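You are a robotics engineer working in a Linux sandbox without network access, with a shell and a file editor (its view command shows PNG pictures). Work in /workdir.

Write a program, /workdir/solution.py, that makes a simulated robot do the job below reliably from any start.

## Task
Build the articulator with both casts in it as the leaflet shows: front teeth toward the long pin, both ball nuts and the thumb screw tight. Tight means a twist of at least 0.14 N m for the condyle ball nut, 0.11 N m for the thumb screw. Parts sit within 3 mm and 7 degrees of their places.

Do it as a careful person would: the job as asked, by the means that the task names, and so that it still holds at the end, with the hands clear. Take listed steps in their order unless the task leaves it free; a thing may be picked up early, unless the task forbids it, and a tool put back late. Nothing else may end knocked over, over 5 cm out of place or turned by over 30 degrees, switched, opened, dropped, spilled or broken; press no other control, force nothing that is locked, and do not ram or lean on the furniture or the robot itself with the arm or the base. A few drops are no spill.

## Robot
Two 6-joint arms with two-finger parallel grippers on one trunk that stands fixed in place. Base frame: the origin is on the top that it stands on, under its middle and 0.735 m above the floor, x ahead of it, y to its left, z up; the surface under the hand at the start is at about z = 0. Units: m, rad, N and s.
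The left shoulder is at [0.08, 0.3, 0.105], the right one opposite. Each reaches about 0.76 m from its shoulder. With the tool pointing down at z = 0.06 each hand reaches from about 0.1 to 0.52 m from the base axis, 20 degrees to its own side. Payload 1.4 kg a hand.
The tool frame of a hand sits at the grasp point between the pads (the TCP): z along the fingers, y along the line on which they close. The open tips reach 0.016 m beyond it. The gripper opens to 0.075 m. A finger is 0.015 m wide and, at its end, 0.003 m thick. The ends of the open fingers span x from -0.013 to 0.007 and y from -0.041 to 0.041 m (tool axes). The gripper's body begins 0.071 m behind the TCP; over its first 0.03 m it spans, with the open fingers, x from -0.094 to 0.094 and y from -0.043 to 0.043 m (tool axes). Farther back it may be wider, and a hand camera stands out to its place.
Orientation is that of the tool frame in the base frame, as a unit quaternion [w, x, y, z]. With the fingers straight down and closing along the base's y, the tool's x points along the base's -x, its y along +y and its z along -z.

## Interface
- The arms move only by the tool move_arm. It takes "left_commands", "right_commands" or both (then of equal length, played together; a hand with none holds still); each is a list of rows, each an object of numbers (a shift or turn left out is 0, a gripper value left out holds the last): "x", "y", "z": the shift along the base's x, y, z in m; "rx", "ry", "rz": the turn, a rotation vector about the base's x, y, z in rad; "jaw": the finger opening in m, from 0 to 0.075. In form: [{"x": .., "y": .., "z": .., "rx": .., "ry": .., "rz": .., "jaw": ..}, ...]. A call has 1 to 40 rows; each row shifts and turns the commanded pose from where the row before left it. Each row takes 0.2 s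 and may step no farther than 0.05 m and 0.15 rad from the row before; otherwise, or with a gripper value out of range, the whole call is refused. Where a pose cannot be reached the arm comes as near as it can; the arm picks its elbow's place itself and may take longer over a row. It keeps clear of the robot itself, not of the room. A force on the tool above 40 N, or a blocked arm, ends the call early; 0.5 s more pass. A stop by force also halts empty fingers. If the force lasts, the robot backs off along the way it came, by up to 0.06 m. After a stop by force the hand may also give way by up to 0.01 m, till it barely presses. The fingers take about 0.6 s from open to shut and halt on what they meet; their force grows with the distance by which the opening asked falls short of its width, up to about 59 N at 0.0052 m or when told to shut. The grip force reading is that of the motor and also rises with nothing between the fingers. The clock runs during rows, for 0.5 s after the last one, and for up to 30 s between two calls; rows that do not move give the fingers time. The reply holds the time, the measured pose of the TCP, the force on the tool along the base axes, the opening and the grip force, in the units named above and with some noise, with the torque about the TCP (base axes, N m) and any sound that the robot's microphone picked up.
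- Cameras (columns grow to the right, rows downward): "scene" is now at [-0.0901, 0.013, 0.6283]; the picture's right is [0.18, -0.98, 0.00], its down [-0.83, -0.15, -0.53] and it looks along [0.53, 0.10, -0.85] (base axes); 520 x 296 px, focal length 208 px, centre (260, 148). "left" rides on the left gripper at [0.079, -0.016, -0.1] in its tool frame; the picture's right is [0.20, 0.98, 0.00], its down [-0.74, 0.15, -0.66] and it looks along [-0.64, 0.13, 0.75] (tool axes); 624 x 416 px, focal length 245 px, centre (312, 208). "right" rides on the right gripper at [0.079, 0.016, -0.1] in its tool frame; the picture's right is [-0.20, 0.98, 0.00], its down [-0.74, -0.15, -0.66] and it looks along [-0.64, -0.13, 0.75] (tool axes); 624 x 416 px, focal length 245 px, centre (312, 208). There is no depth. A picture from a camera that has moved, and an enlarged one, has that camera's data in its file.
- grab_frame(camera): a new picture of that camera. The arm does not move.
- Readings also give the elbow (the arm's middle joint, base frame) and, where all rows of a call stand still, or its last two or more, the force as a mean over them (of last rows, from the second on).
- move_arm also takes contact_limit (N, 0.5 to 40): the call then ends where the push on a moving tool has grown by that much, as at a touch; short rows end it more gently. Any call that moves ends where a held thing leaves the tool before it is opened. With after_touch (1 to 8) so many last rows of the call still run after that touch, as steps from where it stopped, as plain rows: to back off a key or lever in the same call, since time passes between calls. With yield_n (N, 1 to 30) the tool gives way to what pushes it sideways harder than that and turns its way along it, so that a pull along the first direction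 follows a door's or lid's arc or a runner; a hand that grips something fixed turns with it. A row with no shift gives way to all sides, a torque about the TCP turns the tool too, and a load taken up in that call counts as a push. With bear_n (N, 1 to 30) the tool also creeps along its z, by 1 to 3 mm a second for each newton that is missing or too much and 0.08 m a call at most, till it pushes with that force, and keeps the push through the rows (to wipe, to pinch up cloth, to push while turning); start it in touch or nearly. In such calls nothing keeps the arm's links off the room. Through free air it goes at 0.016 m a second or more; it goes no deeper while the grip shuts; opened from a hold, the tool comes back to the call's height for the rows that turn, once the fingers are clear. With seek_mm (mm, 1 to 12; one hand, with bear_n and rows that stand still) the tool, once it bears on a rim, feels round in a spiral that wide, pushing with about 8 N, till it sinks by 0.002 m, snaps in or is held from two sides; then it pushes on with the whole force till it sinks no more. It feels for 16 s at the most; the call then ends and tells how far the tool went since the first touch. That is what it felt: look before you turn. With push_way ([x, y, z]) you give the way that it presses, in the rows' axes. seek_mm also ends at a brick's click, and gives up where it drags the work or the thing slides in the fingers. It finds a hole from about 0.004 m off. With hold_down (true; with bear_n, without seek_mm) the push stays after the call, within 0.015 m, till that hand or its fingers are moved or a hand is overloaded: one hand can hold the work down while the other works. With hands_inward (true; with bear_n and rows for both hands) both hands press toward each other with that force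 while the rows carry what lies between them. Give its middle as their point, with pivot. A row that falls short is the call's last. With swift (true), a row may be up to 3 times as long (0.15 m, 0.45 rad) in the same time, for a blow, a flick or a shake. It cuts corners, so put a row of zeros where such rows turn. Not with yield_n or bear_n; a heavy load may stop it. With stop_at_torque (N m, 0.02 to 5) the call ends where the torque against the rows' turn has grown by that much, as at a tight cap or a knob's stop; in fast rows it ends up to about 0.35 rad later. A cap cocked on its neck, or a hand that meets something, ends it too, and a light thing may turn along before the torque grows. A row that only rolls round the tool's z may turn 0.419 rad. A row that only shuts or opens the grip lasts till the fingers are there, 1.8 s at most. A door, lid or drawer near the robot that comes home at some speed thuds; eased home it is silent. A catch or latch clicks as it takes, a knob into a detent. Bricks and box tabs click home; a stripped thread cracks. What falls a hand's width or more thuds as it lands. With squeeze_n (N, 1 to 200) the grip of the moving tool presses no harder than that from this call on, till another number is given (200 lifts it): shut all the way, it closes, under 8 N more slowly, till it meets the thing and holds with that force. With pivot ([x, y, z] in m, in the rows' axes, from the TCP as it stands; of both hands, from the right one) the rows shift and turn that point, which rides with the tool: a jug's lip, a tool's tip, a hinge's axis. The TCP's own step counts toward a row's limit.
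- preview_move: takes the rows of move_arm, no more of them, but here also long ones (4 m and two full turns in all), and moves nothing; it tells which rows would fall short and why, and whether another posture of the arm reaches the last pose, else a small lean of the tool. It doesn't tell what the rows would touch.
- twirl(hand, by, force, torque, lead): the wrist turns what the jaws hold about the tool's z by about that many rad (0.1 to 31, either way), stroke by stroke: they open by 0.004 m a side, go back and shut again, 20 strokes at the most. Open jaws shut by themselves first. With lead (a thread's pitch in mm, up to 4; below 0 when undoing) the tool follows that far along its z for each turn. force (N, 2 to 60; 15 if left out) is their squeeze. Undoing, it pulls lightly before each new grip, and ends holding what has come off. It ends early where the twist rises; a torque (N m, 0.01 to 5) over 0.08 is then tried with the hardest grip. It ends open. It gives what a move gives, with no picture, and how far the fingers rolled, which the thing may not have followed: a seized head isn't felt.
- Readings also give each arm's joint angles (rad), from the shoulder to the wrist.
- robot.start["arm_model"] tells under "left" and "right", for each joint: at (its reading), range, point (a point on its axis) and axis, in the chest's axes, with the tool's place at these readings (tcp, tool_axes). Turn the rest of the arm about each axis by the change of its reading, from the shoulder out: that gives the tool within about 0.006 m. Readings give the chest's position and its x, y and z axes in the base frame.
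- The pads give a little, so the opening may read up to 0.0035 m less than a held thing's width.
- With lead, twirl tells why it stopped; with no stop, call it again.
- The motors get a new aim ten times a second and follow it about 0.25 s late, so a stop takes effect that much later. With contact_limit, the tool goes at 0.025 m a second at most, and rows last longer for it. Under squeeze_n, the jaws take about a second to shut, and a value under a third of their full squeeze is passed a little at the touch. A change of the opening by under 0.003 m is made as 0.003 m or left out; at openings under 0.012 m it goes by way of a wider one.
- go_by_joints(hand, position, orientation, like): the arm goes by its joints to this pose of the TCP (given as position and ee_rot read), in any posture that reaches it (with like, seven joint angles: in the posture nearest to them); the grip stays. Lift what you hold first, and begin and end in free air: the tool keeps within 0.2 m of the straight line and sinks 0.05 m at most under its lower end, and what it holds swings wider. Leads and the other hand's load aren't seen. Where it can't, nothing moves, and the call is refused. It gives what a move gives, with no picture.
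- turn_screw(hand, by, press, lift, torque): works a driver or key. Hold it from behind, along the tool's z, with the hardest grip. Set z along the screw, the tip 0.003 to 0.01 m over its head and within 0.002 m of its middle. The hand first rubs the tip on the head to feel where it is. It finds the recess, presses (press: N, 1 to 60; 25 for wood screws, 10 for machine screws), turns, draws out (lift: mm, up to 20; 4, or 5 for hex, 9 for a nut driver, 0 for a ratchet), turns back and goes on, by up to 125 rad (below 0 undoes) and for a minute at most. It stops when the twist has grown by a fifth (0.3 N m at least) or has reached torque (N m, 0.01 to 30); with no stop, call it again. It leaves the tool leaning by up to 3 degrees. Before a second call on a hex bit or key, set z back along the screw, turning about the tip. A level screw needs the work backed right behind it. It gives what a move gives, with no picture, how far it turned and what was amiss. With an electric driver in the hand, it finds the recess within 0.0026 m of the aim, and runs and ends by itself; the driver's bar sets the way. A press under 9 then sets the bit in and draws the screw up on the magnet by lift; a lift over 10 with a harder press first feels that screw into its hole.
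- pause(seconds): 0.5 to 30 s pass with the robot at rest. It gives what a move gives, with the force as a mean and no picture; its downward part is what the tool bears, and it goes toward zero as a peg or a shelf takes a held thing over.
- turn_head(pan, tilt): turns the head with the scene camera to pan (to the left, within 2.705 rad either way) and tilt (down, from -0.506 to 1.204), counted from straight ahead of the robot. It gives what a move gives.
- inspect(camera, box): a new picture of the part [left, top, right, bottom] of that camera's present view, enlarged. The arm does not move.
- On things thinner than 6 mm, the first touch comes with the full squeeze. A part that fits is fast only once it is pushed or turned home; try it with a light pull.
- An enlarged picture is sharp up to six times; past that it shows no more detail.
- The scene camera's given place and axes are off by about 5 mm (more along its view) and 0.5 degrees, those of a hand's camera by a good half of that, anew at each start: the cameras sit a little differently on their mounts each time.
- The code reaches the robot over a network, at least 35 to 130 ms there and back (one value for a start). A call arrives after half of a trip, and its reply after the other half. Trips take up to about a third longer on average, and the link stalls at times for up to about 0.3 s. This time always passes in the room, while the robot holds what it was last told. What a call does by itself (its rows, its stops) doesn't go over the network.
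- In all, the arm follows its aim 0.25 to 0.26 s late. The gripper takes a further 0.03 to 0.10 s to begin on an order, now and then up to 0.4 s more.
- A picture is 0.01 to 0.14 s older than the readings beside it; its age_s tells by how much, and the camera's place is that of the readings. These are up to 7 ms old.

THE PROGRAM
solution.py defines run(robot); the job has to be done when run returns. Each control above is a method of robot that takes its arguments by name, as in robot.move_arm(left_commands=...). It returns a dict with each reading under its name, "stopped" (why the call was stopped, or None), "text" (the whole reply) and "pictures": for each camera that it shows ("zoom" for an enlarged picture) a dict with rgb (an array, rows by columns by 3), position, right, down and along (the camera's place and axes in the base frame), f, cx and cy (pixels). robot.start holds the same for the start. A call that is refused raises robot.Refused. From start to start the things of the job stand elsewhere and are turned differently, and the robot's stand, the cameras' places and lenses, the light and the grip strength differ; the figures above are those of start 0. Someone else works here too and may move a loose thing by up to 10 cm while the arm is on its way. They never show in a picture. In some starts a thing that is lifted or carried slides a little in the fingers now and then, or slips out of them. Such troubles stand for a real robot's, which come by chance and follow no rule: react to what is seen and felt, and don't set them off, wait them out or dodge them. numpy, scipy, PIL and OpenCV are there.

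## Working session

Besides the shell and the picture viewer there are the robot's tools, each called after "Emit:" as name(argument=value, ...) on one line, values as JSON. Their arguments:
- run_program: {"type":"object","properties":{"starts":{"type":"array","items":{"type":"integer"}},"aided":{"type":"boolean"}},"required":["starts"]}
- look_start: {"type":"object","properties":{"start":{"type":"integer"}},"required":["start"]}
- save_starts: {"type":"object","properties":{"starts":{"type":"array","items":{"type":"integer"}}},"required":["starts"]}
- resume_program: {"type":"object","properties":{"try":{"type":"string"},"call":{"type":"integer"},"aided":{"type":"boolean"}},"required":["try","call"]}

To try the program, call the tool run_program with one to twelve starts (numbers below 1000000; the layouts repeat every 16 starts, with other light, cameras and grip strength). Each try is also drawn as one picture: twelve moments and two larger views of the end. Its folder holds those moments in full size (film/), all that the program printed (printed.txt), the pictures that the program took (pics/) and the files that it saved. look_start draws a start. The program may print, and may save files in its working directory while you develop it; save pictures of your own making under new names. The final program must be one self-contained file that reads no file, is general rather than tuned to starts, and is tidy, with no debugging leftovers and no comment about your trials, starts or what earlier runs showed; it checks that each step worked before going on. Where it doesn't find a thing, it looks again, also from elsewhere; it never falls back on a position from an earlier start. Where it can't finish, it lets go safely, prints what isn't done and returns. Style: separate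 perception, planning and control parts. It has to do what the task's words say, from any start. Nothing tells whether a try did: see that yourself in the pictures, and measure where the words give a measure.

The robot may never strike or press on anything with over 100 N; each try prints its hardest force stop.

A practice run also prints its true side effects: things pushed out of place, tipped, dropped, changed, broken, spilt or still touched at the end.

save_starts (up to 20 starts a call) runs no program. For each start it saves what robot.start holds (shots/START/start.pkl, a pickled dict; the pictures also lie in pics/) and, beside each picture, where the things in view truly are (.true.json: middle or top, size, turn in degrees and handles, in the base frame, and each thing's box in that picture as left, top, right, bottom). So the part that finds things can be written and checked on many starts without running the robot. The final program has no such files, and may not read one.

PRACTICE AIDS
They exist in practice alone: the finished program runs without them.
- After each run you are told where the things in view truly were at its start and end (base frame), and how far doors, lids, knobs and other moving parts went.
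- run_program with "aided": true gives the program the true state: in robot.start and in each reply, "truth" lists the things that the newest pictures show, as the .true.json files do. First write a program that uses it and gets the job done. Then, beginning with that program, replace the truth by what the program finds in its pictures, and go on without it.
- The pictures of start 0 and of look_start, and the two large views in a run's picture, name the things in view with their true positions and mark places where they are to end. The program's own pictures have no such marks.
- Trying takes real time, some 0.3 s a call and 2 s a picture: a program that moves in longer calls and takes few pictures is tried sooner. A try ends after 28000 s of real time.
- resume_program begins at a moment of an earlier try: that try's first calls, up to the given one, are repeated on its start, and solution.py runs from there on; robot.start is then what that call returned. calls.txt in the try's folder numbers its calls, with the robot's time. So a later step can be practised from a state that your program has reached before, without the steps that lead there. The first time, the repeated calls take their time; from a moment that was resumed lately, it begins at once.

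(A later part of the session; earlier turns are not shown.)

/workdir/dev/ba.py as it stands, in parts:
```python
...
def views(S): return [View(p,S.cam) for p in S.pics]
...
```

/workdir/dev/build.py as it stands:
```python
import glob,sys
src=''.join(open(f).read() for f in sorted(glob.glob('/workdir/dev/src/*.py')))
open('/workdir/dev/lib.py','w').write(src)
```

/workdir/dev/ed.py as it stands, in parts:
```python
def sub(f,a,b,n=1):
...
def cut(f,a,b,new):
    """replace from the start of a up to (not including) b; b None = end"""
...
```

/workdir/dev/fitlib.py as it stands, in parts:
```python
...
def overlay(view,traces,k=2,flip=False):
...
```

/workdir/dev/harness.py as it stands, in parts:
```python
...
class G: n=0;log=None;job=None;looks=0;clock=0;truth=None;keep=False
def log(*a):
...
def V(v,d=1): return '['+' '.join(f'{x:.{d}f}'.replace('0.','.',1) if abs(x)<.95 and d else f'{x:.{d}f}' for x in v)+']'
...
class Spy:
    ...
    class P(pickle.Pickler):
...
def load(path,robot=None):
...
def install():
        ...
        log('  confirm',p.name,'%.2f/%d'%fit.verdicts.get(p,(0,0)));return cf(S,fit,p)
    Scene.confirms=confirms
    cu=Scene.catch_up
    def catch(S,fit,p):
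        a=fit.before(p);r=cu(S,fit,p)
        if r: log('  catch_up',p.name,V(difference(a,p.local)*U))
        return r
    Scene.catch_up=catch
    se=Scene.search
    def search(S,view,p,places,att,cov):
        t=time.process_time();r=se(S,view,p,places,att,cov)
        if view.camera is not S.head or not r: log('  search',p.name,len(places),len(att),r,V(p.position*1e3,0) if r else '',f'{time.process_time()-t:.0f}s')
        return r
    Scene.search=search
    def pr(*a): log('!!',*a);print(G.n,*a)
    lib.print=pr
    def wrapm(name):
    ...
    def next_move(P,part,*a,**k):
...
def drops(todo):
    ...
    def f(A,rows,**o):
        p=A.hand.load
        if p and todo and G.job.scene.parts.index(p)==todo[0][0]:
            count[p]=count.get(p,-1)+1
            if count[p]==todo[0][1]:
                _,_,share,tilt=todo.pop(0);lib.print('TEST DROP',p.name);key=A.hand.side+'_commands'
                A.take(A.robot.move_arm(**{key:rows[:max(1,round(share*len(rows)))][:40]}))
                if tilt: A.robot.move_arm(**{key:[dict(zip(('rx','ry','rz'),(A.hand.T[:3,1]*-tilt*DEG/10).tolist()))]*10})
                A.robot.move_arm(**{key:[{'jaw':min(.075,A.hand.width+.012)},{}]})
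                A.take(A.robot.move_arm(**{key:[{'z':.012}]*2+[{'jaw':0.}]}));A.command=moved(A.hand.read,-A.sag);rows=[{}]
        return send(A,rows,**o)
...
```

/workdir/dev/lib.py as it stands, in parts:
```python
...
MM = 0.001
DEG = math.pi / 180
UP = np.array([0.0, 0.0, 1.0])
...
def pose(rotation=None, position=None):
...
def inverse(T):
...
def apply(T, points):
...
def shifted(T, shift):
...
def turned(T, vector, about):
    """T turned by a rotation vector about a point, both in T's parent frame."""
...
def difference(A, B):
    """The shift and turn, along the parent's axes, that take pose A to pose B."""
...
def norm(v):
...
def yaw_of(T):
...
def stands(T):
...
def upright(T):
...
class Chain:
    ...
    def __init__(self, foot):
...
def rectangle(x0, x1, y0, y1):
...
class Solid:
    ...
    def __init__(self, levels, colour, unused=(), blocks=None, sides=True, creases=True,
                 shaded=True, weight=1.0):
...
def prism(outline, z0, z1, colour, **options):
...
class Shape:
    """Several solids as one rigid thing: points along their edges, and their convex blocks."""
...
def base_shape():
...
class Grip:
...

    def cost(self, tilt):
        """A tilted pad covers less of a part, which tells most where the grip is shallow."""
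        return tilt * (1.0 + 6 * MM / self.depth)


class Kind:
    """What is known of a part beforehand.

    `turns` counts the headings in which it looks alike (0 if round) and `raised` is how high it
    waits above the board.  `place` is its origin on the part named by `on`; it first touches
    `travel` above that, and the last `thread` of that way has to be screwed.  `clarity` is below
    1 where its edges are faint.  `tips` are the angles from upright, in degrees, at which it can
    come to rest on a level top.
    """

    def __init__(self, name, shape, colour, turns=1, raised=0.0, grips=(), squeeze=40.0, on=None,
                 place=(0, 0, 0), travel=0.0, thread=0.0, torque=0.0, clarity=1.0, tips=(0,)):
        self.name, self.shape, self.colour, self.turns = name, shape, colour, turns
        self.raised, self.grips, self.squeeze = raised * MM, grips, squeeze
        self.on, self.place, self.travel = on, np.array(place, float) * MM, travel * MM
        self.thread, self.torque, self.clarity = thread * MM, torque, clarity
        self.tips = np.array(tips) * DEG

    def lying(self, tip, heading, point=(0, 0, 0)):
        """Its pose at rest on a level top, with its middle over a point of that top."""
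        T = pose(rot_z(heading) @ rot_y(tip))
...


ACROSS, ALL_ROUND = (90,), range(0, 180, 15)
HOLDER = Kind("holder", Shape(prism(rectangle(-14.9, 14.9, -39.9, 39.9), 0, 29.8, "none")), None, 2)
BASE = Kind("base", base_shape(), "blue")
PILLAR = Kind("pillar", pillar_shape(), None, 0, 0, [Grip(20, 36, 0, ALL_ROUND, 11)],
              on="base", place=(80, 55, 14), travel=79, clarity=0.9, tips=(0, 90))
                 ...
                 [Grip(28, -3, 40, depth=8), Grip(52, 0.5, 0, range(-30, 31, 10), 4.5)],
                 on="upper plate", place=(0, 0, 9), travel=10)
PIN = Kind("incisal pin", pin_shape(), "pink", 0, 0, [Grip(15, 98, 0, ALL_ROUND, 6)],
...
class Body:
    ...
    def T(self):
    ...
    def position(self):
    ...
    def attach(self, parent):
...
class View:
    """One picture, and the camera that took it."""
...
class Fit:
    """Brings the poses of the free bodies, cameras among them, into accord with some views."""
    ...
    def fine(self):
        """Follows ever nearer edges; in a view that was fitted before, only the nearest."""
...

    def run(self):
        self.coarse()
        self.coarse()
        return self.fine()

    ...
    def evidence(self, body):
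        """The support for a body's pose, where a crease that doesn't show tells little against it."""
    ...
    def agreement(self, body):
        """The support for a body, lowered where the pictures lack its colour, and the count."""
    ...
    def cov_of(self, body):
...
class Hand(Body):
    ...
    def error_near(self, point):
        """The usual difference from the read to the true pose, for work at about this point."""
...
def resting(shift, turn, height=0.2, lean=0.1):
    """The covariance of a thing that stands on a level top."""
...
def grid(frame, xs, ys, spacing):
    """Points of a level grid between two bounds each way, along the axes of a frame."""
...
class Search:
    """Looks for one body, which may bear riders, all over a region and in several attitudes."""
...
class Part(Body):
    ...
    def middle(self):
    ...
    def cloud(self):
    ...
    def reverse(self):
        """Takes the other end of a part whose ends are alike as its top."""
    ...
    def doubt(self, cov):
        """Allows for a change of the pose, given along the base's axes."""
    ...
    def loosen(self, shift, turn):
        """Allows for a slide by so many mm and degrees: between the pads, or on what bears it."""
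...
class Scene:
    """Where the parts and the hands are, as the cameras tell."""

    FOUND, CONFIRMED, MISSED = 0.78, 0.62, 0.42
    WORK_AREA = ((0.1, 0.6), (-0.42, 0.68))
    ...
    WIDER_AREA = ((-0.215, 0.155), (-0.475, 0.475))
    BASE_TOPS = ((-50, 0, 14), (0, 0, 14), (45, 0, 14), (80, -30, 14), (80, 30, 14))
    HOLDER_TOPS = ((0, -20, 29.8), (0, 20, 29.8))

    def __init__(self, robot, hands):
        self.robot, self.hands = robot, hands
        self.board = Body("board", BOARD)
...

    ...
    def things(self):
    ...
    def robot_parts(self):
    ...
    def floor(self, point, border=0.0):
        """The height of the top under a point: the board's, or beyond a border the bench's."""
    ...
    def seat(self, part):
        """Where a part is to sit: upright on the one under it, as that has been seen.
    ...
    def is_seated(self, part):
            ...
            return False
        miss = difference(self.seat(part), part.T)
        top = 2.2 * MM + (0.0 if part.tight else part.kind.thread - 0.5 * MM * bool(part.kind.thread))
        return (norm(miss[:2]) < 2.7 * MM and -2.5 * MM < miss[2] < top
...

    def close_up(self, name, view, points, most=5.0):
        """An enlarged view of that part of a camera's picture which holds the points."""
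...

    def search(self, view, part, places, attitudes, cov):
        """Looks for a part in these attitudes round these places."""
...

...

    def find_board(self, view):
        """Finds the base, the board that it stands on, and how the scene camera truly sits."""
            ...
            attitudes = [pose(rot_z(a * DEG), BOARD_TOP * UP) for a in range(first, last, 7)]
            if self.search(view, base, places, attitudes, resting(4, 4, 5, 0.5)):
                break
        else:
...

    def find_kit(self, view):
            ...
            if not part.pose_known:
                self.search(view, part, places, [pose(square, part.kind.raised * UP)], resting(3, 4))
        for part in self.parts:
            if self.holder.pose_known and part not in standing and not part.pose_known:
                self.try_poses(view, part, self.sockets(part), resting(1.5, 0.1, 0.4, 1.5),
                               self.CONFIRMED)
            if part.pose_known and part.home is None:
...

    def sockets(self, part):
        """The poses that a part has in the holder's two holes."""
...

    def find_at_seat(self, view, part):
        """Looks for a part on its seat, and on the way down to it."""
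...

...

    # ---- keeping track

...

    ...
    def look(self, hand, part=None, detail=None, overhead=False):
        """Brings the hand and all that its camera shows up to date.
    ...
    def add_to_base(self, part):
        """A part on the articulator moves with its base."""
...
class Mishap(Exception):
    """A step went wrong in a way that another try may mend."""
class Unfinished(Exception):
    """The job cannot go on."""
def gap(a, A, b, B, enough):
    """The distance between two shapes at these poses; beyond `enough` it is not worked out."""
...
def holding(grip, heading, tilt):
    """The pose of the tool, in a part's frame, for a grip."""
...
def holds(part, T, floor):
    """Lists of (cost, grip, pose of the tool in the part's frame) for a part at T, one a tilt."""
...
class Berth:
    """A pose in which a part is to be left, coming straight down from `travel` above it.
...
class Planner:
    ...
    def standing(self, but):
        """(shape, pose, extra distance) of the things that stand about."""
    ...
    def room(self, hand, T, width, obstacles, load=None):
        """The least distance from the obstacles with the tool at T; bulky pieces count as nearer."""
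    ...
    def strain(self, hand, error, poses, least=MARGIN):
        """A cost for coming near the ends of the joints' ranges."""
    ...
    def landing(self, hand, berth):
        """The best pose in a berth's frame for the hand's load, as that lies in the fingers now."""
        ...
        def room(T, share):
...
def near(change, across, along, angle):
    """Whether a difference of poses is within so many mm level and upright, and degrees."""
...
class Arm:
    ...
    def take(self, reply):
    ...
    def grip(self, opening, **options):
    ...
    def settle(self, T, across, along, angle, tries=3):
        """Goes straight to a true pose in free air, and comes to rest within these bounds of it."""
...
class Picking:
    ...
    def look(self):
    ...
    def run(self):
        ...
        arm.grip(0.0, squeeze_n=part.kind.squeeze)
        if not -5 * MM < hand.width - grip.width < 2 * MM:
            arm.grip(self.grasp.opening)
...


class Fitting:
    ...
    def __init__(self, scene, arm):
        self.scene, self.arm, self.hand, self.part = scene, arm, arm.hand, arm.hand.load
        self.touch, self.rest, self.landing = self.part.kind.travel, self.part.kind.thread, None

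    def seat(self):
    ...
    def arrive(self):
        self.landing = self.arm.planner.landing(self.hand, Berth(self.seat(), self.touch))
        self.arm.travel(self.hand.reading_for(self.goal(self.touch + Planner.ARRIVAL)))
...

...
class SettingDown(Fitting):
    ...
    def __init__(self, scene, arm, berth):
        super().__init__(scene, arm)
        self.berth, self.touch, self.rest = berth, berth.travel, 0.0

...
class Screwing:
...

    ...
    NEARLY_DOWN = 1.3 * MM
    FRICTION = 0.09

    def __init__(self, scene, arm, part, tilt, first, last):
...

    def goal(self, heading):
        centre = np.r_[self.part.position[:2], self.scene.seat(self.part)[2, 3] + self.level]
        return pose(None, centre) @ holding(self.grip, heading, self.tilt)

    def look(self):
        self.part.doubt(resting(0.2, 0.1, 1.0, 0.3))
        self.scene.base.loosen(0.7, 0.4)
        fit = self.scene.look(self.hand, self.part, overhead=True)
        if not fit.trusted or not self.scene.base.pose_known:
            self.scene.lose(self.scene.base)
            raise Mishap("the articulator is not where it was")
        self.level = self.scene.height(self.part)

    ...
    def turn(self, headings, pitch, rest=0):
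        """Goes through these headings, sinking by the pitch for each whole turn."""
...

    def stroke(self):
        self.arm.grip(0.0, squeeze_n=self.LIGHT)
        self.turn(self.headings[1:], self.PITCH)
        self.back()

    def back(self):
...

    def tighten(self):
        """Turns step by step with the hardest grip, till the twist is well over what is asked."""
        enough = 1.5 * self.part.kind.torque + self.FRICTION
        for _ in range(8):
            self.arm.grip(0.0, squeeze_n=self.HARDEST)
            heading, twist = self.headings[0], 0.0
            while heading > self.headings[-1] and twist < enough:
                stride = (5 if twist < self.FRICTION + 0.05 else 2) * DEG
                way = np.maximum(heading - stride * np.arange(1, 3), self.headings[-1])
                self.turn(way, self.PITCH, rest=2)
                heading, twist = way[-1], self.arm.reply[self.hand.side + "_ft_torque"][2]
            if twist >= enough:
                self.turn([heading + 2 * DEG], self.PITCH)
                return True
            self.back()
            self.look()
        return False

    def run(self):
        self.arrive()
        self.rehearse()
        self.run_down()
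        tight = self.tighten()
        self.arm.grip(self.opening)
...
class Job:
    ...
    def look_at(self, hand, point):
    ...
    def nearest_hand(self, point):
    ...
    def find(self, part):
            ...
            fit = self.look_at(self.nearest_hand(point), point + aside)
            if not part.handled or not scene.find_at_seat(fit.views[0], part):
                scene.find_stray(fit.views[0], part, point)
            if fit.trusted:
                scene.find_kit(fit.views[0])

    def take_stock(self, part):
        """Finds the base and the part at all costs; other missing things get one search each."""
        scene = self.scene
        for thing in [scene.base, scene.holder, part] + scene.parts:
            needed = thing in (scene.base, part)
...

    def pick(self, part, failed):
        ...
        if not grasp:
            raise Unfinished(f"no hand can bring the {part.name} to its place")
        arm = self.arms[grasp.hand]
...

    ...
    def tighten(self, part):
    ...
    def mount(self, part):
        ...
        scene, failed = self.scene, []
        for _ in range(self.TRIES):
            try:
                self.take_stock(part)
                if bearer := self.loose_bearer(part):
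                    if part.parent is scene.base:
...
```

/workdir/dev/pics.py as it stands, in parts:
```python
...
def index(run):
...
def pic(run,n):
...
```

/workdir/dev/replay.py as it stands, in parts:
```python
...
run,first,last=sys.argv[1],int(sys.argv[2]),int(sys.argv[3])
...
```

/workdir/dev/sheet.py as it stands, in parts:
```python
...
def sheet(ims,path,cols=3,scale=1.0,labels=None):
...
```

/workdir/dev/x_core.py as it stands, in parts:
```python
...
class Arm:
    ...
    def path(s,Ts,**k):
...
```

View /tmp/o.jpg

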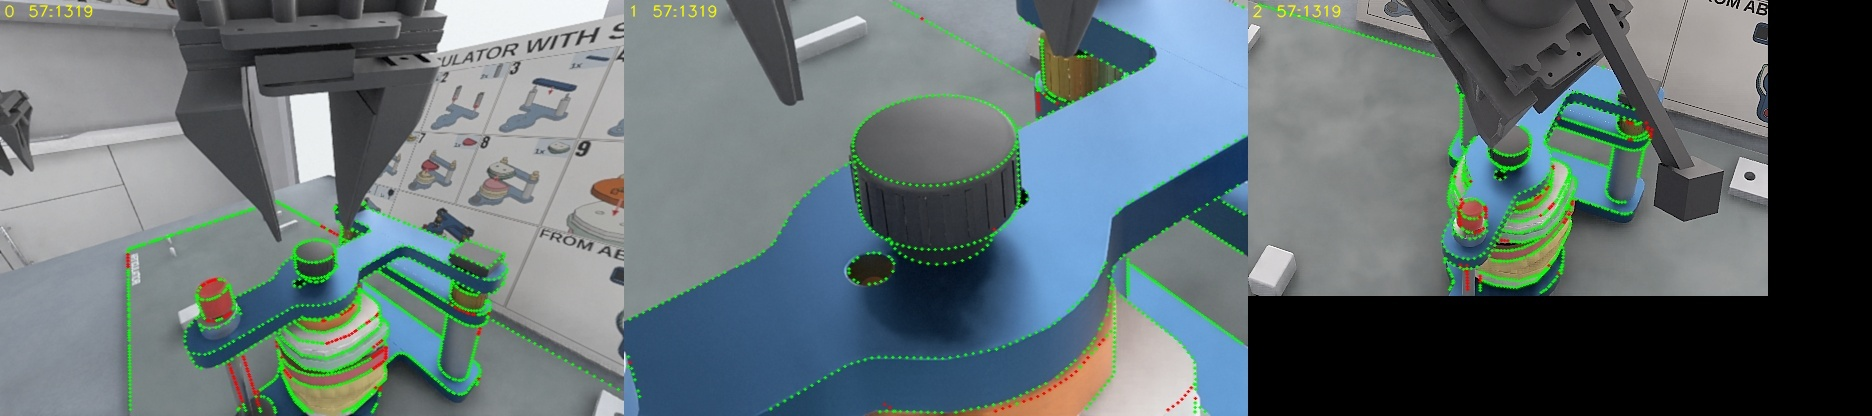

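```bash
cd /workdir/dev; cp -r src src_022; cat ed.py; cat > /tmp/e1.py <<'E'
import sys;sys.path.insert(0,'/workdir/dev')
from ed import *
import os;os.chdir('/workdir/dev')
def rep(f,a,b,n=1):
    p='src/'+f+'.py';s=open(p).read();assert s.count(a)==n,(f,a,s.count(a));open(p,'w').write(s.replace(a,b))
def span(f,a,b,new):
    p='src/'+f+'.py';s=open(p).read();i=s.index(a);j=s.index(b,i);open(p,'w').write(s[:i]+new+s[j:])

# ---- finding
span('g_scene','    def search(self, view','    def find_board','''    def all_but(self, part):
        return [p for p in self.things() if p is not part] + self.robot_parts()

    def riders(self, part):
        return [p for p in self.parts if p.parent is part]

    def search(self, view, part, places, attitudes, cov):
        """Matches of a part in these attitudes round these places, the best first."""
        search = Search(view, part, part.kind.colour, self.all_but(part), self.riders(part))
        return search.run(places, attitudes, cov)

    def try_poses(self, view, part, poses, cov):
        """Matches of a part at just these poses, the best first."""
        before, found = (part.local, part.cov), []
        for part.local in poses:
            part.cov = cov
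            fit = Fit([view], [part], self.all_but(part) + [part], [part]).run()
            share, count = fit.agreement(part)
            found.append((share * (count >= 20), part.local, fit.cov_of(part)))
        part.local, part.cov = before
        return sorted(found, key=lambda f: -f[0])

    def verified(self, view, part, found):
        """(merit, agreement, pose, covariance) of the matches in enlargements, till one is sure."""
        screens, checked = self.all_but(part) + self.riders(part) + [part], []
        for share, T, part.cov in sorted(found, key=lambda f: -f[0])[:6]:
            if share <= self.MISSED or any(norm(T[:3, 3] - C[:3, 3]) < 3 * MM for C in checked):
                continue
            checked.append(T)
            close = self.close_up(view.camera.parent.side, view, apply(T, part.shape.cloud), 3.5)
            part.local, tries = T, []
            part.doubt(resting(1, 2))
            for part.local in [turned(T, a * DEG * UP, part.middle) for a in (0, 6, -6)]:
                fit = Fit([close], [part], screens, [part]).run()
                share = fit.agreement(part)[0] - 0.03 * bool(tries)
                merit = (share + fit.evidence(part)) / 2 - 0.04 * (not stands(T))
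                tries.append((merit, share, part.local, part.cov))
            yield max(tries, key=lambda t: t[0])
            if max(t[0] for t in tries) > self.SURE:
                return

    def accept(self, view, part, found, enough=FOUND):
        """Takes the best of the matches that are good enough; a hand's camera checks them first."""
        before = part.local, part.cov
        if view.camera is self.head:
            found = [(match[0], *match) for match in found]
        else:
            found = self.verified(view, part, found)
        good = [match for match in found if match[1] >= enough * part.kind.clarity]
        part.local, part.cov = max(good, key=lambda match: match[0])[2:] if good else before
        if good:
            part.doubt(resting(1, 0.5, 0.4, 0.4))
            part.pose_known = True
        return bool(good)

''')
rep('g_scene','''            if self.search(view, base, places, attitudes, resting(4, 4, 5, 0.5)):
                break''','''            found = self.search(view, base, places, attitudes, resting(4, 4, 5, 0.5))
            if self.accept(view, base, found):
                break''')
rep('g_scene','''                self.search(view, part, places, [pose(square, part.kind.raised * UP)], resting(3, 4))''',
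'''                attitude = pose(square, part.kind.raised * UP)
                found = self.search(view, part, places, [attitude], resting(3, 4))
                self.accept(view, part, found[:3])''')
rep('g_scene','''                self.try_poses(view, part, self.sockets(part), resting(1.5, 0.1, 0.4, 1.5),
                               self.CONFIRMED)''','''                found = self.try_poses(view, part, self.sockets(part), resting(1.5, 0.1, 0.4, 1.5))
                self.accept(view, part, found, self.FOUND if part.handled else self.CONFIRMED)''')
span('g_scene','    def find_at_seat','    # ---- keeping track','''    def resting_places(self, part, about):
        """Points of the level tops round a point, on which a part may have come to lie."""
        edge = Search.SPACING / 2
        places = [np.r_[p[:2], z] for p in grid(self.board.T, *self.WIDER_AREA, Search.SPACING)
                  for z in {self.floor(p, edge), self.floor(p, -edge)}]
        if part.handled:
            places += [apply(t.T, top) for t in self.things() if t is not part for top in t.kind.tops]
        return np.array([p for p in places if norm((p - about)[:2]) < 0.15])

    def likely_poses(self, part):
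        """Where a part was last seen, its sockets, its seat and the way down to that."""
        kind = part.kind
        heights = np.arange(kind.thread, kind.travel + 3 * MM, 7 * MM)
        poses = [part.T] + [shifted(self.seat(part), height * UP) for height in heights]
        return poses + (self.sockets(part) if 0 not in kind.tips else [])

    def find_stray(self, view, part, about):
        """Looks round a point for a part that was moved or has fallen, however it lies."""
        kind, places, found = part.kind, self.resting_places(part, about), []
        part.attach(None)
        for tip in kind.tips if len(places) else ():
            play = (0.05, 0.01) if part is self.base else (0.5, 0.5) if tip else (3, 2)
            turns = kind.turns if math.sin(tip) < 0.1 else 1
            headings = yaw_of(self.board.T) + np.arange(
                0, math.tau / turns if turns else 1e-3, min(12 * DEG, 9 * MM / part.shape.radius))
            level = (0 if tip else part.shape.low[2] + kind.raised / 2) * UP
            attitudes = [kind.lying(tip, heading, level) for heading in headings]
            found += self.search(view, part, places, attitudes, resting(4, 6, *play))[:3]
        if part.handled:
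            found += self.try_poses(view, part, self.likely_poses(part), resting(3, 4, 3, 4))[:2]
        if self.accept(view, part, found) and kind is PILLAR and not stands(part.T):
            if (part.middle - about) @ part.T[:3, 2] < 0:
                part.reverse()
        if part.handled and part.pose_known and stands(part.T):
            if norm((part.T - self.seat(part))[:2, 3]) < 10 * MM:
                self.add_to_base(part)

''')
rep('g_scene','FOUND, CONFIRMED, MISSED = 0.78','SURE, FOUND, CONFIRMED, MISSED = 0.9, 0.78')
span('g_scene','    BASE_TOPS =','\n    def __init__(self, robot, hands)','')
rep('g_scene','''        miss = difference(self.seat(part), part.T)
''','''        middle = pose(None, part.shape.middle * UP)
        miss = difference(self.seat(part) @ middle, part.T @ middle)
''')
rep('c_parts','''    come to rest on a level top.
''','''    come to rest on a level top, and `tops` are points of it on which others can.
''')
rep('c_parts','''clarity=1.0, tips=(0,)):''','''clarity=1.0, tips=(0,),
                 tops=()):''')
rep('c_parts','''        self.tips = np.array(tips) * DEG
''','''        self.tips, self.tops = np.array(tips) * DEG, np.array(tops) * MM
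''')
rep('c_parts','''HOLDER = Kind("holder", Shape(prism(rectangle(-14.9, 14.9, -39.9, 39.9), 0, 29.8, "none")), None, 2)
BASE = Kind("base", base_shape(), "blue")''','''HOLDER = Kind("holder", Shape(prism(rectangle(-14.9, 14.9, -39.9, 39.9), 0, 29.8, "none")), None, 2,
              tops=[(0, -20, 29.8), (0, 20, 29.8)])
BASE = Kind("base", base_shape(), "blue",
            tops=[(-50, 0, 14), (0, 0, 14), (45, 0, 14), (80, -30, 14), (80, 30, 14)])''')
rep('c_parts','''place=(0, 0, 9), travel=10)''','''place=(0, 0, 9), travel=10,
                 tops=[(-20, 0, 9.9), (20, 0, 9.9), (65, 0, 9.9)])''')
rep('j_job','''            if not part.handled or not scene.find_at_seat(fit.views[0], part):
                scene.find_stray(fit.views[0], part, point)
''','''            scene.find_stray(fit.views[0], part, point)
''')
rep('j_job','''    def take_stock(self, part):
        """Finds the base and the part at all costs; other missing things get one search each."""
        scene = self.scene
''','''    def reconsider(self, part):
        """Takes a fresh look at a part that gave trouble, in case it lies another way up."""
        if part in self.scene.things() and part.parent not in self.arms:
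            point = part.middle * [1, 1, 0]
            aside = self.chance.uniform(-0.03, 0.03, 3)
            fit = self.look_at(self.nearest_hand(point), point + aside)
            self.scene.find_stray(fit.views[0], part, point)

    def take_stock(self, part):
        """Finds the base and the part at all costs; other missing things get one search each."""
        scene = self.scene
''')
rep('j_job','''        for _ in range(self.TRIES):
            try:
                self.take_stock(part)
''','''        for attempt in range(self.TRIES):
            try:
                if attempt:
                    self.reconsider(part)
                self.take_stock(part)
''')
rep('j_job','''raise Unfinished(f"no hand can bring''','''raise Mishap(f"no hand can bring''')

# ---- setting down
rep('i_fit','''        self.touch, self.rest, self.landing = self.part.kind.travel, self.part.kind.thread, None
''','''        self.touch, self.rest = self.part.kind.travel, self.part.kind.thread
        self.leans, self.landing = (0.0,), None
''')
rep('i_fit','''        self.landing = self.arm.planner.landing(self.hand, Berth(self.seat(), self.touch))''',
'''        berth = Berth(self.seat(), self.touch, self.leans)
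        self.landing = self.arm.planner.landing(self.hand, berth)''')
rep('i_fit','''self.berth, self.touch, self.rest = berth, berth.travel, 0.0''','''self.berth, self.touch, self.rest, self.leans = berth, berth.travel, 0.0, berth.leans''')

# ---- screwing
rep('i_screw','''    FRICTION = 0.09
''','''    HIGHER = 1.0 * MM
    FRICTION = 0.09
''')
rep('i_screw','''        centre = np.r_[self.part.position[:2], self.scene.seat(self.part)[2, 3] + self.level]
        return pose(None, centre) @ holding(self.grip, heading, self.tilt)
''','''        height = self.scene.seat(self.part)[2, 3] + self.level + self.HIGHER
        centre = pose(None, np.r_[self.part.position[:2], height])
        return centre @ holding(self.grip, heading, self.tilt)
''')
rep('i_screw','''        self.scene.base.loosen(0.7, 0.4)
''','''        self.scene.base.loosen(0.7, 0.4)
        for rider in self.scene.riders(self.scene.base):
            if rider.kind.on != "base":
                rider.loosen(0.25, 0.3)
''')
rep('i_screw','''    def stroke(self):
        self.arm.grip(0.0, squeeze_n=self.LIGHT)
''','''    def take_hold(self, squeeze):
        """Shuts the fingers at the start of the stroke, undoing first what friction has added up."""
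        arm, hand, goal = self.arm, self.hand, self.goal(self.headings[0])
        miss, sag = difference(hand.T, goal), arm.sag
        if not near(miss, 8, 10, 5):
            raise Mishap(f"the fingers got caught beside the {self.part.name}")
        if not near(miss, 2.0, 1.6, 1.5):
            arm.settle(goal, 1.0, 1.2, 0.8, tries=2)
            self.sags[-1] += arm.sag - sag
        arm.grip(0.0, squeeze_n=squeeze)
        if not self.grip.fits(hand.width):
            raise Mishap(f"the fingers missed the {self.part.name}")

    def stroke(self):
        self.take_hold(self.LIGHT)
''')
span('i_screw','    def tighten(self)','    def run(self)','''    def tighten(self):
        """Turns step by step with the hardest grip, till the twist is well over what is asked.

        Where the pads slip before that, a twist that stayed over it for some steps will do.
        """
        least, ample = np.array([1.1, 1.5]) * self.part.kind.torque + self.FRICTION
        for _ in range(8):
            self.take_hold(self.HARDEST)
            heading, twists = self.headings[0], [0.0]
            while heading > self.headings[-1] and twists[-1] < ample:
                stride = (5 if twists[-1] < self.FRICTION + 0.05 else 2) * DEG
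                way = np.maximum(heading - stride * np.arange(1, 3), self.headings[-1])
                self.turn(way, self.PITCH, rest=2)
                heading = way[-1]
                twists.append(self.arm.reply[self.hand.side + "_ft_torque"][2])
            if twists[-1] >= ample or np.convolve(twists, np.ones(4) / 4).max() >= least:
                self.turn([heading + 2 * DEG], self.PITCH)
                return True
            self.back()
            self.look()
        return False

''')
rep('c_parts','''    def cost(self, tilt):''','''    def fits(self, opening):
        """Whether shut fingers that read this opening hold the part here; their pads give."""
        return -5 * MM < opening - self.width < 2 * MM

    def cost(self, tilt):''')
rep('i_fit','if not -5 * MM < hand.width - grip.width < 2 * MM:','if not grip.fits(hand.width):')
E
python3 /tmp/e1.py; cat >> ed.py <<'E'
def rep(f,a,b,n=1):
    p='/workdir/dev/src/'+f+'.py';s=open(p).read();assert s.count(a)==n,(f,a,s.count(a));open(p,'w').write(s.replace(a,b))
def span(f,a,b,new):
    p='/workdir/dev/src/'+f+'.py';s=open(p).read();i=s.index(a);j=s.index(b,i);open(p,'w').write(s[:i]+new+s[j:])
E
python3 build.py; cat replay.py pics.py; head -c 1500 ../runs/022_start52/calls.txt
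```

```text
def sub(f,a,b,n=1):
    f='/workdir/dev/'+f if not f.startswith('/') else f
    s=open(f).read();assert a in s,(f,a);open(f,'w').write(s.replace(a,b,n))
def cut(f,a,b,new):
    """replace from the start of a up to (not including) b; b None = end"""
    f='/workdir/dev/'+f if not f.startswith('/') else f
    s=open(f).read();i=s.index(a);j=len(s) if b is None else s.index(b,i+1);open(f,'w').write(s[:i]+new+s[j:])
"""replay.py run first last : perception only, on the recorded pictures"""
from harness import *
from pics import pic,index
import re
run,first,last=sys.argv[1],int(sys.argv[2]),int(sys.argv[3])
os.makedirs(f'/tmp/rp/{run}',exist_ok=True);os.chdir(f'/tmp/rp/{run}');open('log.txt','w')
class R:
    def grab_frame(s,camera): G.n=s.n;return {'pictures':{camera:pic(run,s.n)}}
    def inspect(s,camera,box): s.n+=1;G.n=s.n;return {'pictures':{'zoom':pic(run,s.n)}}
r=R();install()
L=[l.split() for l in open(f'/workdir/runs/{run}/log.txt') if l[0].isdigit()]
cks=[int(l[0]) for l in L if 'checkpoint' in l];first=min(c for c in cks if c>=first)
ck=lambda n:load(f'/workdir/runs/{run}/ck/{n:04d}.pkl',r)
J=G.job=ck(first)[0];S=J.scene
for h in S.hands: h.camera.housing=h.links
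t0=time.time();ev={}
for l in L:
    n=int(l[0])
    if n<first or n>last: continue
    if 'checkpoint' in l:
        phase=l[4];k=0;log(*l[2:])
        if phase in('recover','end'): break
        old,_,a=ck(n);part=S.parts[old.scene.parts.index(a[0])]
        nxt=ck(min([c for c in cks if c>n]))[0]
        for h,o in zip(S.hands,nxt.scene.hands): h.set_reading(o.read) if near(difference(o.read,o.chain.forward(Job.PARK[o.side])),30,30,10) else 0
    elif n==first: continue
    elif l[2]=='m':
        h=S.hands[any(x.startswith('r=') for x in l[3:5])];h.width=float(l[l.index('w')+1])*MM
        for f in h.fingers: f.local=pose(None,[0,f.name*h.width/2,0])
        if phase=='pick' and l[3].startswith('squeeze'): S.take_up(h,part,min(part.kind.grips,key=lambda g:abs(g.width-h.width)))
        if phase=='place' and h.load and h.width>h.load_width+4*MM: h.load=None;S.add_to_base(part)
    elif l[2]=='look':
        h=S.hands[l[3]=='r'];v=int(l[4]);r.n=n-v+1
        if phase=='place' and h.load: s=.5 if k else 1.5;part.loosen(s,1.6*s);S.base.loosen(.5,.3)
        if phase=='tighten': part.doubt(resting(0.2, 0.1, 1.0, 0.3));S.base.loosen(.7,.4)
        k+=1;fit=S.look(h,part if v>1 else None,overhead=v>2);ev.setdefault(part.name,[]).append((fit.support(part)[0],fit.evidence(part)))
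        if phase!='pick' and not h.load: log('== after',part.name,V(rel(part)))
print(run,n,f'{(time.time()-t0)/G.looks:.1f}s/look')
for p in S.parts:
    if p.name in ev: print(f'{p.name:14}',V(rel(p)),'support/evidence min',V(np.min(ev[p.name],0),2),'mean',V(np.mean(ev[p.name],0),2))
import json,glob,cv2,functools,os,numpy as np
@functools.cache
def index(run):
    fs=sorted(glob.glob(f'/workdir/runs/{run}/pics/*.png'),key=lambda f:int(os.path.basename(f).split('_')[0]))
    fs=[f for f in fs if not os.path.basename(f).startswith('000_')]
    ns=[int(l.split()[0]) for l in open(f'/workdir/runs/{run}/calls.txt') if 'grab_frame' in l or 'inspect' in l]
    return dict(zip(ns[::-1],fs[::-1]))
def pic(run,n):
    f=index(run)[n]
    d=json.load(open(f[:-3]+'json'));d['rgb']=cv2.imread(f)[...,::-1].copy();d['name']=f.split('_')[-1][:-4];return d
1 3.1 s move_arm
2 5.8 s move_arm
3 6.8 s turn_head
4 6.9 s grab_frame
5 7.0 s inspect
6 7.0 s inspect
7 7.1 s inspect
8 7.2 s inspect
9 7.2 s inspect
10 7.3 s inspect
11 7.4 s inspect
12 7.5 s inspect
13 7.5 s inspect
14 18.9 s move_arm
15 18.9 s grab_frame
16 19.7 s inspect
17 19.9 s inspect
18 20.2 s inspect
19 20.4 s inspect
20 20.9 s inspect
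21 21.1 s inspect
22 21.2 s inspect
23 23.8 s move_arm
24 23.8 s grab_frame
25 24.6 s inspect
26 24.8 s inspect
27 25.1 s inspect
28 25.3 s inspect
29 25.8 s inspect
30 26.0 s inspect
31 30.1 s move_arm
32 34.3 s move_arm
33 34.4 s grab_frame
34 35.8 s inspect
35 38.3 s move_arm
36 38.4 s grab_frame
37 38.9 s inspect
38 39.2 s inspect
39 39.5 s inspect
40 39.9 s inspect
41 42.2 s move_arm
42 42.3 s grab_frame
43 45.3 s move_arm
44 45.4 s grab_frame
45 45.6 s inspect
46 47.2 s move_arm
47 50.4 s move_arm
48 50.4 s grab_frame
49 50.7 s inspect
50 53.5 s move_arm
51 53.5 s grab_frame
52 53.8 s inspect
53 55.4 s move_arm
54 57.0 s move_arm
55 57.1 s grab_frame
56 57.4 s inspect
57 62.9 s move_arm
58 63.0 s grab_frame
59 63.5 s inspect
60 63.6 s inspect
61 66.6 s move_arm
62 66.7 s grab_frame
63 67.0 s inspect
64 67.1 s inspect
65 69.9 s move_arm
66 70.0 s grab_frame
67 70.3 s inspect
68 70.5 s inspect
69 73.7 s move_arm
70 73.7 s grab_frame
71 74.1 s inspect
72 74.2 s inspect
73 77.8 s move_arm
74 77.8 s grab_frame
75 78.2 s inspect
76 78.2 s inspect
77 81.9 s move_arm
78 82.0 s grab_frame
79 82.2 s inspect
80 82.3 s inspect
81 86.0 s mo
```

```bash
cd /workdir/dev; export OMP_NUM_THREADS=1 OPENBLAS_NUM_THREADS=1
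python3 - <<'E'
from ed import *
cut('harness.py','    se=Scene.search','    def pr(','''    ac=Scene.accept
    def accept(S,view,p,found,*a):
        r=ac(S,view,p,found,*a)
        if view.camera is not S.head or not r: log('  search',p.name,V([f[0] for f in found],2),r,V(p.middle*1e3,0)+V(p.T[:3,2]) if r else '')
        return r
    Scene.accept=accept
    ve=Scene.verified
    def verified(S,*a):
        for m in ve(S,*a):
            log('  verified',V(m[:2],2),V(m[2][:3,3]*1e3,0),V(m[2][:3,2]));yield m
    Scene.verified=verified
''')
sub('harness.py',"A.take(A.robot.move_arm(**{key:[{'z':.012}]*2+[{'jaw':0.}]}))","A.robot.move_arm(**{key:[{'z':.012}]*2});A.take(A.robot.move_arm(**{key:[{'jaw':0.}]}))")
E
cat > t_find.py <<'E'
from harness import *
from pics import pic,index
os.chdir('/tmp');install();G.log=sys.stdout
for run in sys.argv[1:]:
    L=[l.split() for l in open(f'/workdir/runs/{run}/log.txt') if l[0].isdigit()];rec=wide=None
    for l in L:
        n=int(l[0])
        if 'recover' in l: rec=n;wide=None
        elif l[2]=='look': wide=n if l[4]=='1' else None
        elif 'checkpoint' in l and rec:
            if wide:
                W=pic(run,wide)
                class R:
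                    def inspect(s,camera,box):
                        b=np.array(box,float);mid=(b[:2]+b[2:])/2
                        for k in range(wide+1,n+1):
                            if k not in index(run): continue
                            Z=pic(run,k);z=Z['f']/W['f'];c=np.array([W['cx']+(312-Z['cx'])/z,W['cy']+(208-Z['cy'])/z])
                            if norm(c-mid)<22: return {'pictures':{'zoom':Z}}
                        z=624/(b[2]-b[0]);print('    (blown up)',end='')
                        return {'pictures':{'zoom':dict(f=W['f']*z,cx=(W['cx']-b[0])*z,cy=(W['cy']-b[1])*z,rgb=cv2.resize(W['rgb'][box[1]:box[3],box[0]:box[2]],None,fx=z,fy=z,interpolation=cv2.INTER_CUBIC))}}
                J,_,(p,*_)=load(f'/workdir/runs/{run}/ck/{n:04d}.pkl',R());S=J.scene;G.n=wide
                o=load(f'/workdir/runs/{run}/ck/{rec:04d}.pkl')[0].scene.parts[S.parts.index(p)]
                print(run,p.name,'was',V(p.middle*1e3,0),V(p.T[:3,2]));about=p.middle*[1,1,0]
                p.attach(None);p.local=o.T;p.pose_known=False;h=S.hands[W['name']=='right'];t=time.time()
                S.find_stray(View(W,h.camera),p,about);print('   %.0fs'%(time.time()-t))
            rec=None
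E
(python3 t_find.py 022_start{48,49,51,52,54} > /tmp/a.txt 2>&1 & python3 t_find.py 022_start{56,57,59,60} > /tmp/b.txt 2>&1; wait); cat /tmp/a.txt /tmp/b.txt | sed 's/ 0s  //'
```

```text
022_start48 ball nut was [390 377 28] [-.0 -.0 1.0]
468 verified [.90 0.97] [403 383 18] [-.9 -.3 .0]
468 verified [.78 .80] [390 378 13] [-.0 -.0 1.0]
468 verified [.53 .58] [395 373 18] [.1 1.0 -.0]
468 search ball nut [.85 .84 .25 1.00 1.00 .80 .00 .00] True [390 378 18][-.9 -.3 .0]
   1s
022_start48 ball nut was [389 378 18] [-.9 -.3 .0]
481 verified [.93 0.98] [403 383 17] [-.9 -.3 .0]
481 search ball nut [.90 .90 .89 1.00 0.99 .88 .91 .23] True [389 378 17][-.9 -.3 .0]
   1s
022_start49 incisal table was [313 -51 14] [.0 -.0 1.0]
576 verified [0.97 0.99] [313 -51 9] [.0 -.0 1.0]
576 search incisal table [0.99 0.99 0.98 .85 .85 .83 .21 .00] True [313 -51 14][.0 -.0 1.0]
   2s
022_start49 upper cast was [293 239 38] [.0 .0 1.0]
    (blown up)729 verified [0.97 0.97] [294 239 14] [.0 .0 1.0]
729 search upper cast [0.98 0.98 0.98] True [292 239 38][.0 .0 1.0]
   1s
022_start51 incisal pin was [341 -61 12] [.6 .8 .0]
948 verified [.90 0.95] [307 -105 11] [.6 .8 .0]
948 verified [.56 .57] [246 136 137] [.0 .0 1.0]
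948 verified [.62 .62] [241 133 126] [.0 .0 1.0]
948 search incisal pin [.83 .82 .81 .68 .65] True [341 -61 12][.6 .8 .0]
   1s
022_start52 thumb screw was [300 -12 20] [-.5 -.9 .0]
971 verified [.72 .74] [314 -2 9] [-.7 -.6 .4]
971 verified [.77 .79] [308 3 20] [-.5 -.9 .0]
971 verified [.74 .76] [307 3 9] [-.4 -.8 .4]
971 search thumb screw [.90 .90 .88 .91 .89 .88 .83 .83 .82 .44 .41] True [300 -12 20][-.5 -.9 .0]
   4s
022_start54 cross bar was [394 430 20] [.0 -.0 1.0]
209 verified [0.99 1.00] [394 430 16] [.0 -.0 1.0]
209 search cross bar [1.00 1.00 1.00 1.00 .32] True [394 430 20][.0 -.0 1.0]
   1s
022_start54 thumb screw was [291 -196 38] [.0 .0 1.0]
1017 verified [.95 0.97] [292 -196 20] [.1 .0 1.0]
1017 search thumb screw [.73 .69 .66 .76 .76 .67 .65 .38 0.98 .65] True [292 -196 37][.1 .0 1.0]
   4s
022_start56 upper arm was [380 -197 26] [-.0 -.0 1.0]
934 verified [.93 .94] [372 -197 17] [-.0 -.0 1.0]
934 search upper arm [0.97 0.97 0.97 .55 .47] True [380 -197 26][-.0 -.0 1.0]
   3s
022_start56 incisal pin was [245 -258 63] [.1 -.0 1.0]
1011 verified [0.95 0.96] [239 -255 7] [.1 -.0 1.0]
1011 search incisal pin [.65 .31 .30 0.95 .12] True [244 -258 62][.1 -.0 1.0]
   1s
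022_start57 cross bar was [487 339 20] [-.0 -.0 1.0]
167 verified [0.99 1.00] [487 339 16] [-.0 .0 1.0]
167 search cross bar [1.00 1.00 1.00 1.00 .00] True [487 339 21][-.0 .0 1.0]
   1s
022_start57 ball nut was [431 270 25] [-.0 .0 1.0]
221 verified [0.97 0.99] [431 270 10] [-.0 .0 1.0]
221 search ball nut [0.99 0.99 0.99 .94 .93 .74] True [431 270 25][-.0 .0 1.0]
   1s
022_start57 upper cast was [276 224 38] [.0 -.0 1.0]
819 verified [0.96 0.97] [278 224 13] [.0 -.0 1.0]
819 search upper cast [.91 .91 .91 .23 .19] True [276 224 38][.0 -.0 1.0]
   2s
022_start57 upper plate was [411 -85 21] [-.2 .0 1.0]
884 verified [0.98 0.99] [413 -85 14] [-.2 .0 1.0]
884 search upper plate [.94 .93 .91 .16 .13] True [411 -85 21][-.2 .0 1.0]
   1s
022_start59 pillar was [229 485 18] [.3 1.0 .0]
60 verified [.85 .90] [237 513 18] [-.3 -1.0 -.0]
60 verified [.33 .24] [210 371 15] [-.0 .0 1.0]
60 verified [.15 .10] [336 442 6] [.1 .0 1.0]
60 verified [.15 .09] [329 441 8] [.1 .0 1.0]
60 search pillar [.54 .53 .52 .95 .95 .91 .23 .00] True [229 485 18][-.3 -1.0 -.0]
   2s
022_start59 lower cast was [322 289 25] [.0 .0 1.0]
873 verified [0.96 0.97] [324 289 9] [.0 .0 1.0]
873 search lower cast [1.00 0.99 0.98 .26 .25] True [322 289 25][.0 .0 1.0]
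   1s
022_start60 wax bite was [373 342 15] [-.0 -.0 1.0]
711 verified [0.99 1.00] [373 342 9] [-.0 -.0 1.0]
711 search wax bite [1.00 1.00 1.00] True [373 342 15][-.0 -.0 1.0]
   1s
```

```bash
cd /workdir/dev; export OMP_NUM_THREADS=1 OPENBLAS_NUM_THREADS=1
python3 - <<'E'
from ed import *
rep('g_scene','''        for share, T, part.cov in sorted(found, key=lambda f: -f[0])[:6]:
            if share <= self.MISSED or any(norm(T[:3, 3] - C[:3, 3]) < 3 * MM for C in checked):
''','''        least = max([self.MISSED] + [share - 0.3 for share, _, _ in found])
        for share, T, part.cov in sorted(found, key=lambda f: -f[0]):
            if share <= least or any(norm(T[:3, 3] - C[:3, 3]) < 3 * MM for C in checked):
''')
sub('t_find.py',"print('   %.0fs'%(time.time()-t))","print('   %.0fs'%(time.time()-t));v=S.close_up(h.side,View(W,h.camera),p.cloud(),3.5);f=Fit([View(W,h.camera),v],[p],[p],[p]).fine();sheet([overlay(x,f.traces,1,True) for x in f.views],'/tmp/o.jpg',2)")
E
python3 build.py; python3 t_find.py 022_start52
```

```text
022_start52 thumb screw was [300 -12 20] [-.5 -.9 .0]
971 0s   verified [.72 .74] [314 -2 9] [-.7 -.6 .4]
971 0s   verified [.77 .79] [308 3 20] [-.5 -.9 .0]
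971 0s   verified [.74 .76] [307 3 9] [-.4 -.8 .4]
971 0s   verified [.88 .93] [297 -16 42] [-.0 -.0 -1.0]
971 0s   search thumb screw [.90 .90 .88 .91 .89 .88 .83 .83 .82 .44 .41] True [297 -16 25][-.0 -.0 -1.0]
   4s
```

View /tmp/o.jpg

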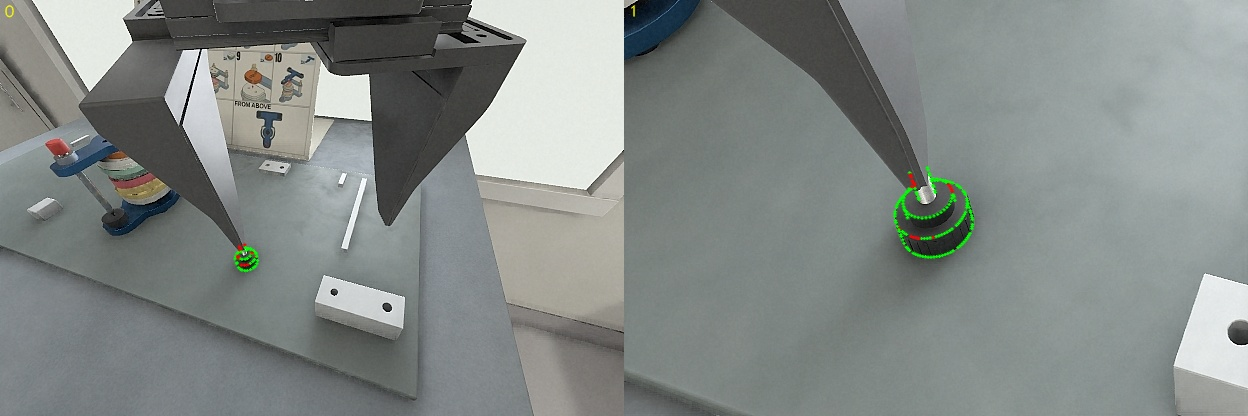

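```bash
cd /workdir/dev; export OMP_NUM_THREADS=1 OPENBLAS_NUM_THREADS=1
cat > t_lie.py <<'E'
from harness import *
run=sys.argv[1];rng=np.random.default_rng(int(run[-2:]))
L=[l.split() for l in open(f'/workdir/runs/{run}/log.txt') if 'checkpoint pick' in l]
for name in sys.argv[2:]:
    n=[int(l[0]) for l in L if l[-1]==name][0]
    J,_,(p,_)=load(f'/workdir/runs/{run}/ck/{n:04d}.pkl');P=J.planner;S=J.scene;p.home=upright(p.T);mid=p.middle*[1,1,0]+8*MM*UP;out=[]
    for a in np.arange(0,360,45)+rng.uniform(0,45):
        tip=rng.choice([t for t in p.kind.tips if t]or[0])
        for k in range(50):
            q=mid+rng.uniform(-1,1,3)*[1,1,0]*(.06+.002*k);q[2]=S.floor(q)
            p.local=p.kind.lying(tip,a*DEG,q+(0 if tip else p.shape.low[2])*UP)
            if (d:=min(gap(p.shape,p.T,s,T,.03) for s,T,_ in P.standing(p)))>1*MM: break
        t=time.time();r='';w=V(p.middle[:2]*1e3,0)
        for step_ in range(6):
            g,b=P.next_move(p,[])
            if not g and p.kind is PILLAR: p.reverse();g,b=P.next_move(p,[])
            r+=f'NONE{w}gap{d*1e3:.0f}' if not g else g.hand.side[0]+('S' if b is None else 'U' if stands(b.T) else 'L')
            if not b: break
            p.local=b.T
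        out.append(f'{tip/DEG:.0f}/{a:.0f}:{r} {time.time()-t:.0f}s')
    print(run[-2:],name,V(mid*1e3,0),*out,sep='; ',flush=True)
E
(timeout 560 python3 t_lie.py 022_start50 screw pin nut > /tmp/a.txt 2>&1 & timeout 560 python3 t_lie.py 022_start52 screw pin nut > /tmp/b.txt 2>&1; wait); cat /tmp/a.txt /tmp/b.txt
```

```text
50; screw; [221 -250 8]; 180/35:rLrUrS 23s; 180/80:lLrUrS 26s; 67/125:lUrS 2s; 180/170:rLrUrS 21s; 67/215:NONE[176 -241]gap14 20s; 180/260:rLlUrS 20s; 67/305:rUrS 2s; 67/350:rUrS 2s
50; pin; [212 -300 8]; 88/17:rLlUrS 7s; 88/62:NONE[223 -352]gap10 14s; 88/107:lLlUrS 7s; 88/152:NONE[256 -352]gap6 12s; 88/197:rLlUrS 7s; 88/242:NONE[172 -293]gap7 10s; 88/287:rLlUrS 7s; 88/332:rLlUrS 7s
50; nut; [441 385 8]; 90/45:lLlUlS 56s; 90/90:lUlS 9s; 90/135:lUlS 9s; 90/180:lUlS 7s; 90/225:lLlUlS 62s; 90/270:lUlS 10s; 90/315:lLlUlS 56s; 90/360:lLlUlS 64s
52; screw; [302 -134 8]; 90/28:rLlUlS 15s; 67/73:lUlS 3s; 90/118:lUlS 3s; 67/163:rUlS 3s; 180/208:lLrUlS 35s; 180/253:lLrUlS 31s; 90/298:rUlS 3s; 90/343:lLrUlS 18s
52; pin; [314 -183 8]; 88/43:rUlS 2s; 88/88:NONE[275 -210]gap8 14s; 88/133:NONE[316 -232]gap6 15s; 88/178:rUlS 2s; 88/223:rLlUlS 12s; 88/268:rUlS 2s; 88/313:rUlS 2s; 88/358:rUlS 2s
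52; nut; [262 485 8]; 90/16:lLlUlS 64s; 90/61:lLlUlS 66s; 90/106:lUlS 10s; 90/151:lUlS 11s; 90/196:lUlS 7s; 90/241:lUlS 7s; 90/286:lLlUlS 61s; 90/331:lUlS 11s
```

```bash
cd /workdir/dev; export OMP_NUM_THREADS=1 OPENBLAS_NUM_THREADS=1
cat > /tmp/t2.py <<'E'
import sys;sys.path.insert(0,'/workdir/dev')
from harness import *
for run,name,tip,a,x,y in(('022_start50','screw',67,215,176,-241),('022_start50','pin',88,62,223,-352),('022_start50','pin',88,152,256,-352),('022_start50','pin',88,242,172,-293),('022_start52','pin',88,88,275,-210),('022_start52','pin',88,133,316,-232)):
    L=[l.split() for l in open(f'/workdir/runs/{run}/log.txt') if 'checkpoint pick' in l]
    n=[int(l[0]) for l in L if l[-1]==name][0]
    J,_,(p,_)=load(f'/workdir/runs/{run}/ck/{n:04d}.pkl');P=J.planner;S=J.scene;q=np.array([x,y,0])*MM;q[2]=S.floor(q)
    p.local=p.kind.lying(tip*DEG,a*DEG,q);o=[]
    for h in S.hands:
        e=h.error_near(q);r=[]
        for gr in holds(p,p.T,q[2]):
            for c,g,hold in gr:
                T=p.T@hold
                if P.strain(h,e,[T,shifted(T,.04*UP)])<1e9: r.append(P.room(h,T,g.width+.007,P.standing(p)))
        o.append(f'{h.side} {len(r)} {max(r,default=0)*1e3:.1f}')
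    g,b=P.next_move(p,[]) if len(sys.argv)>1 else (0,0)
    print(name,a,'head in holder frame',V(apply(inverse(S.holder.T)@p.T,[0,0,p.kind.grips[0].z+.005])*1e3,0),*o,g and (g.grip.z,g.cost,stands(b.T)))
E
python3 /tmp/t2.py
```

```text
screw 215 head in holder frame [-53 20 12] left 2 -7.2 right 3 -7.2 0
pin 62 head in holder frame [35 -29 -1] left 0 0.0 right 29 -1.1 0
pin 152 head in holder frame [8 -54 -1] left 0 0.0 right 9 -1.7 0
pin 242 head in holder frame [-55 -71 6] left 0 0.0 right 0 0.0 0
pin 88 head in holder frame [-31 2 7] left 6 -4.8 right 23 0.1 0
pin 133 head in holder frame [-32 -33 -1] left 5 -2.8 right 32 -0.7 0
```

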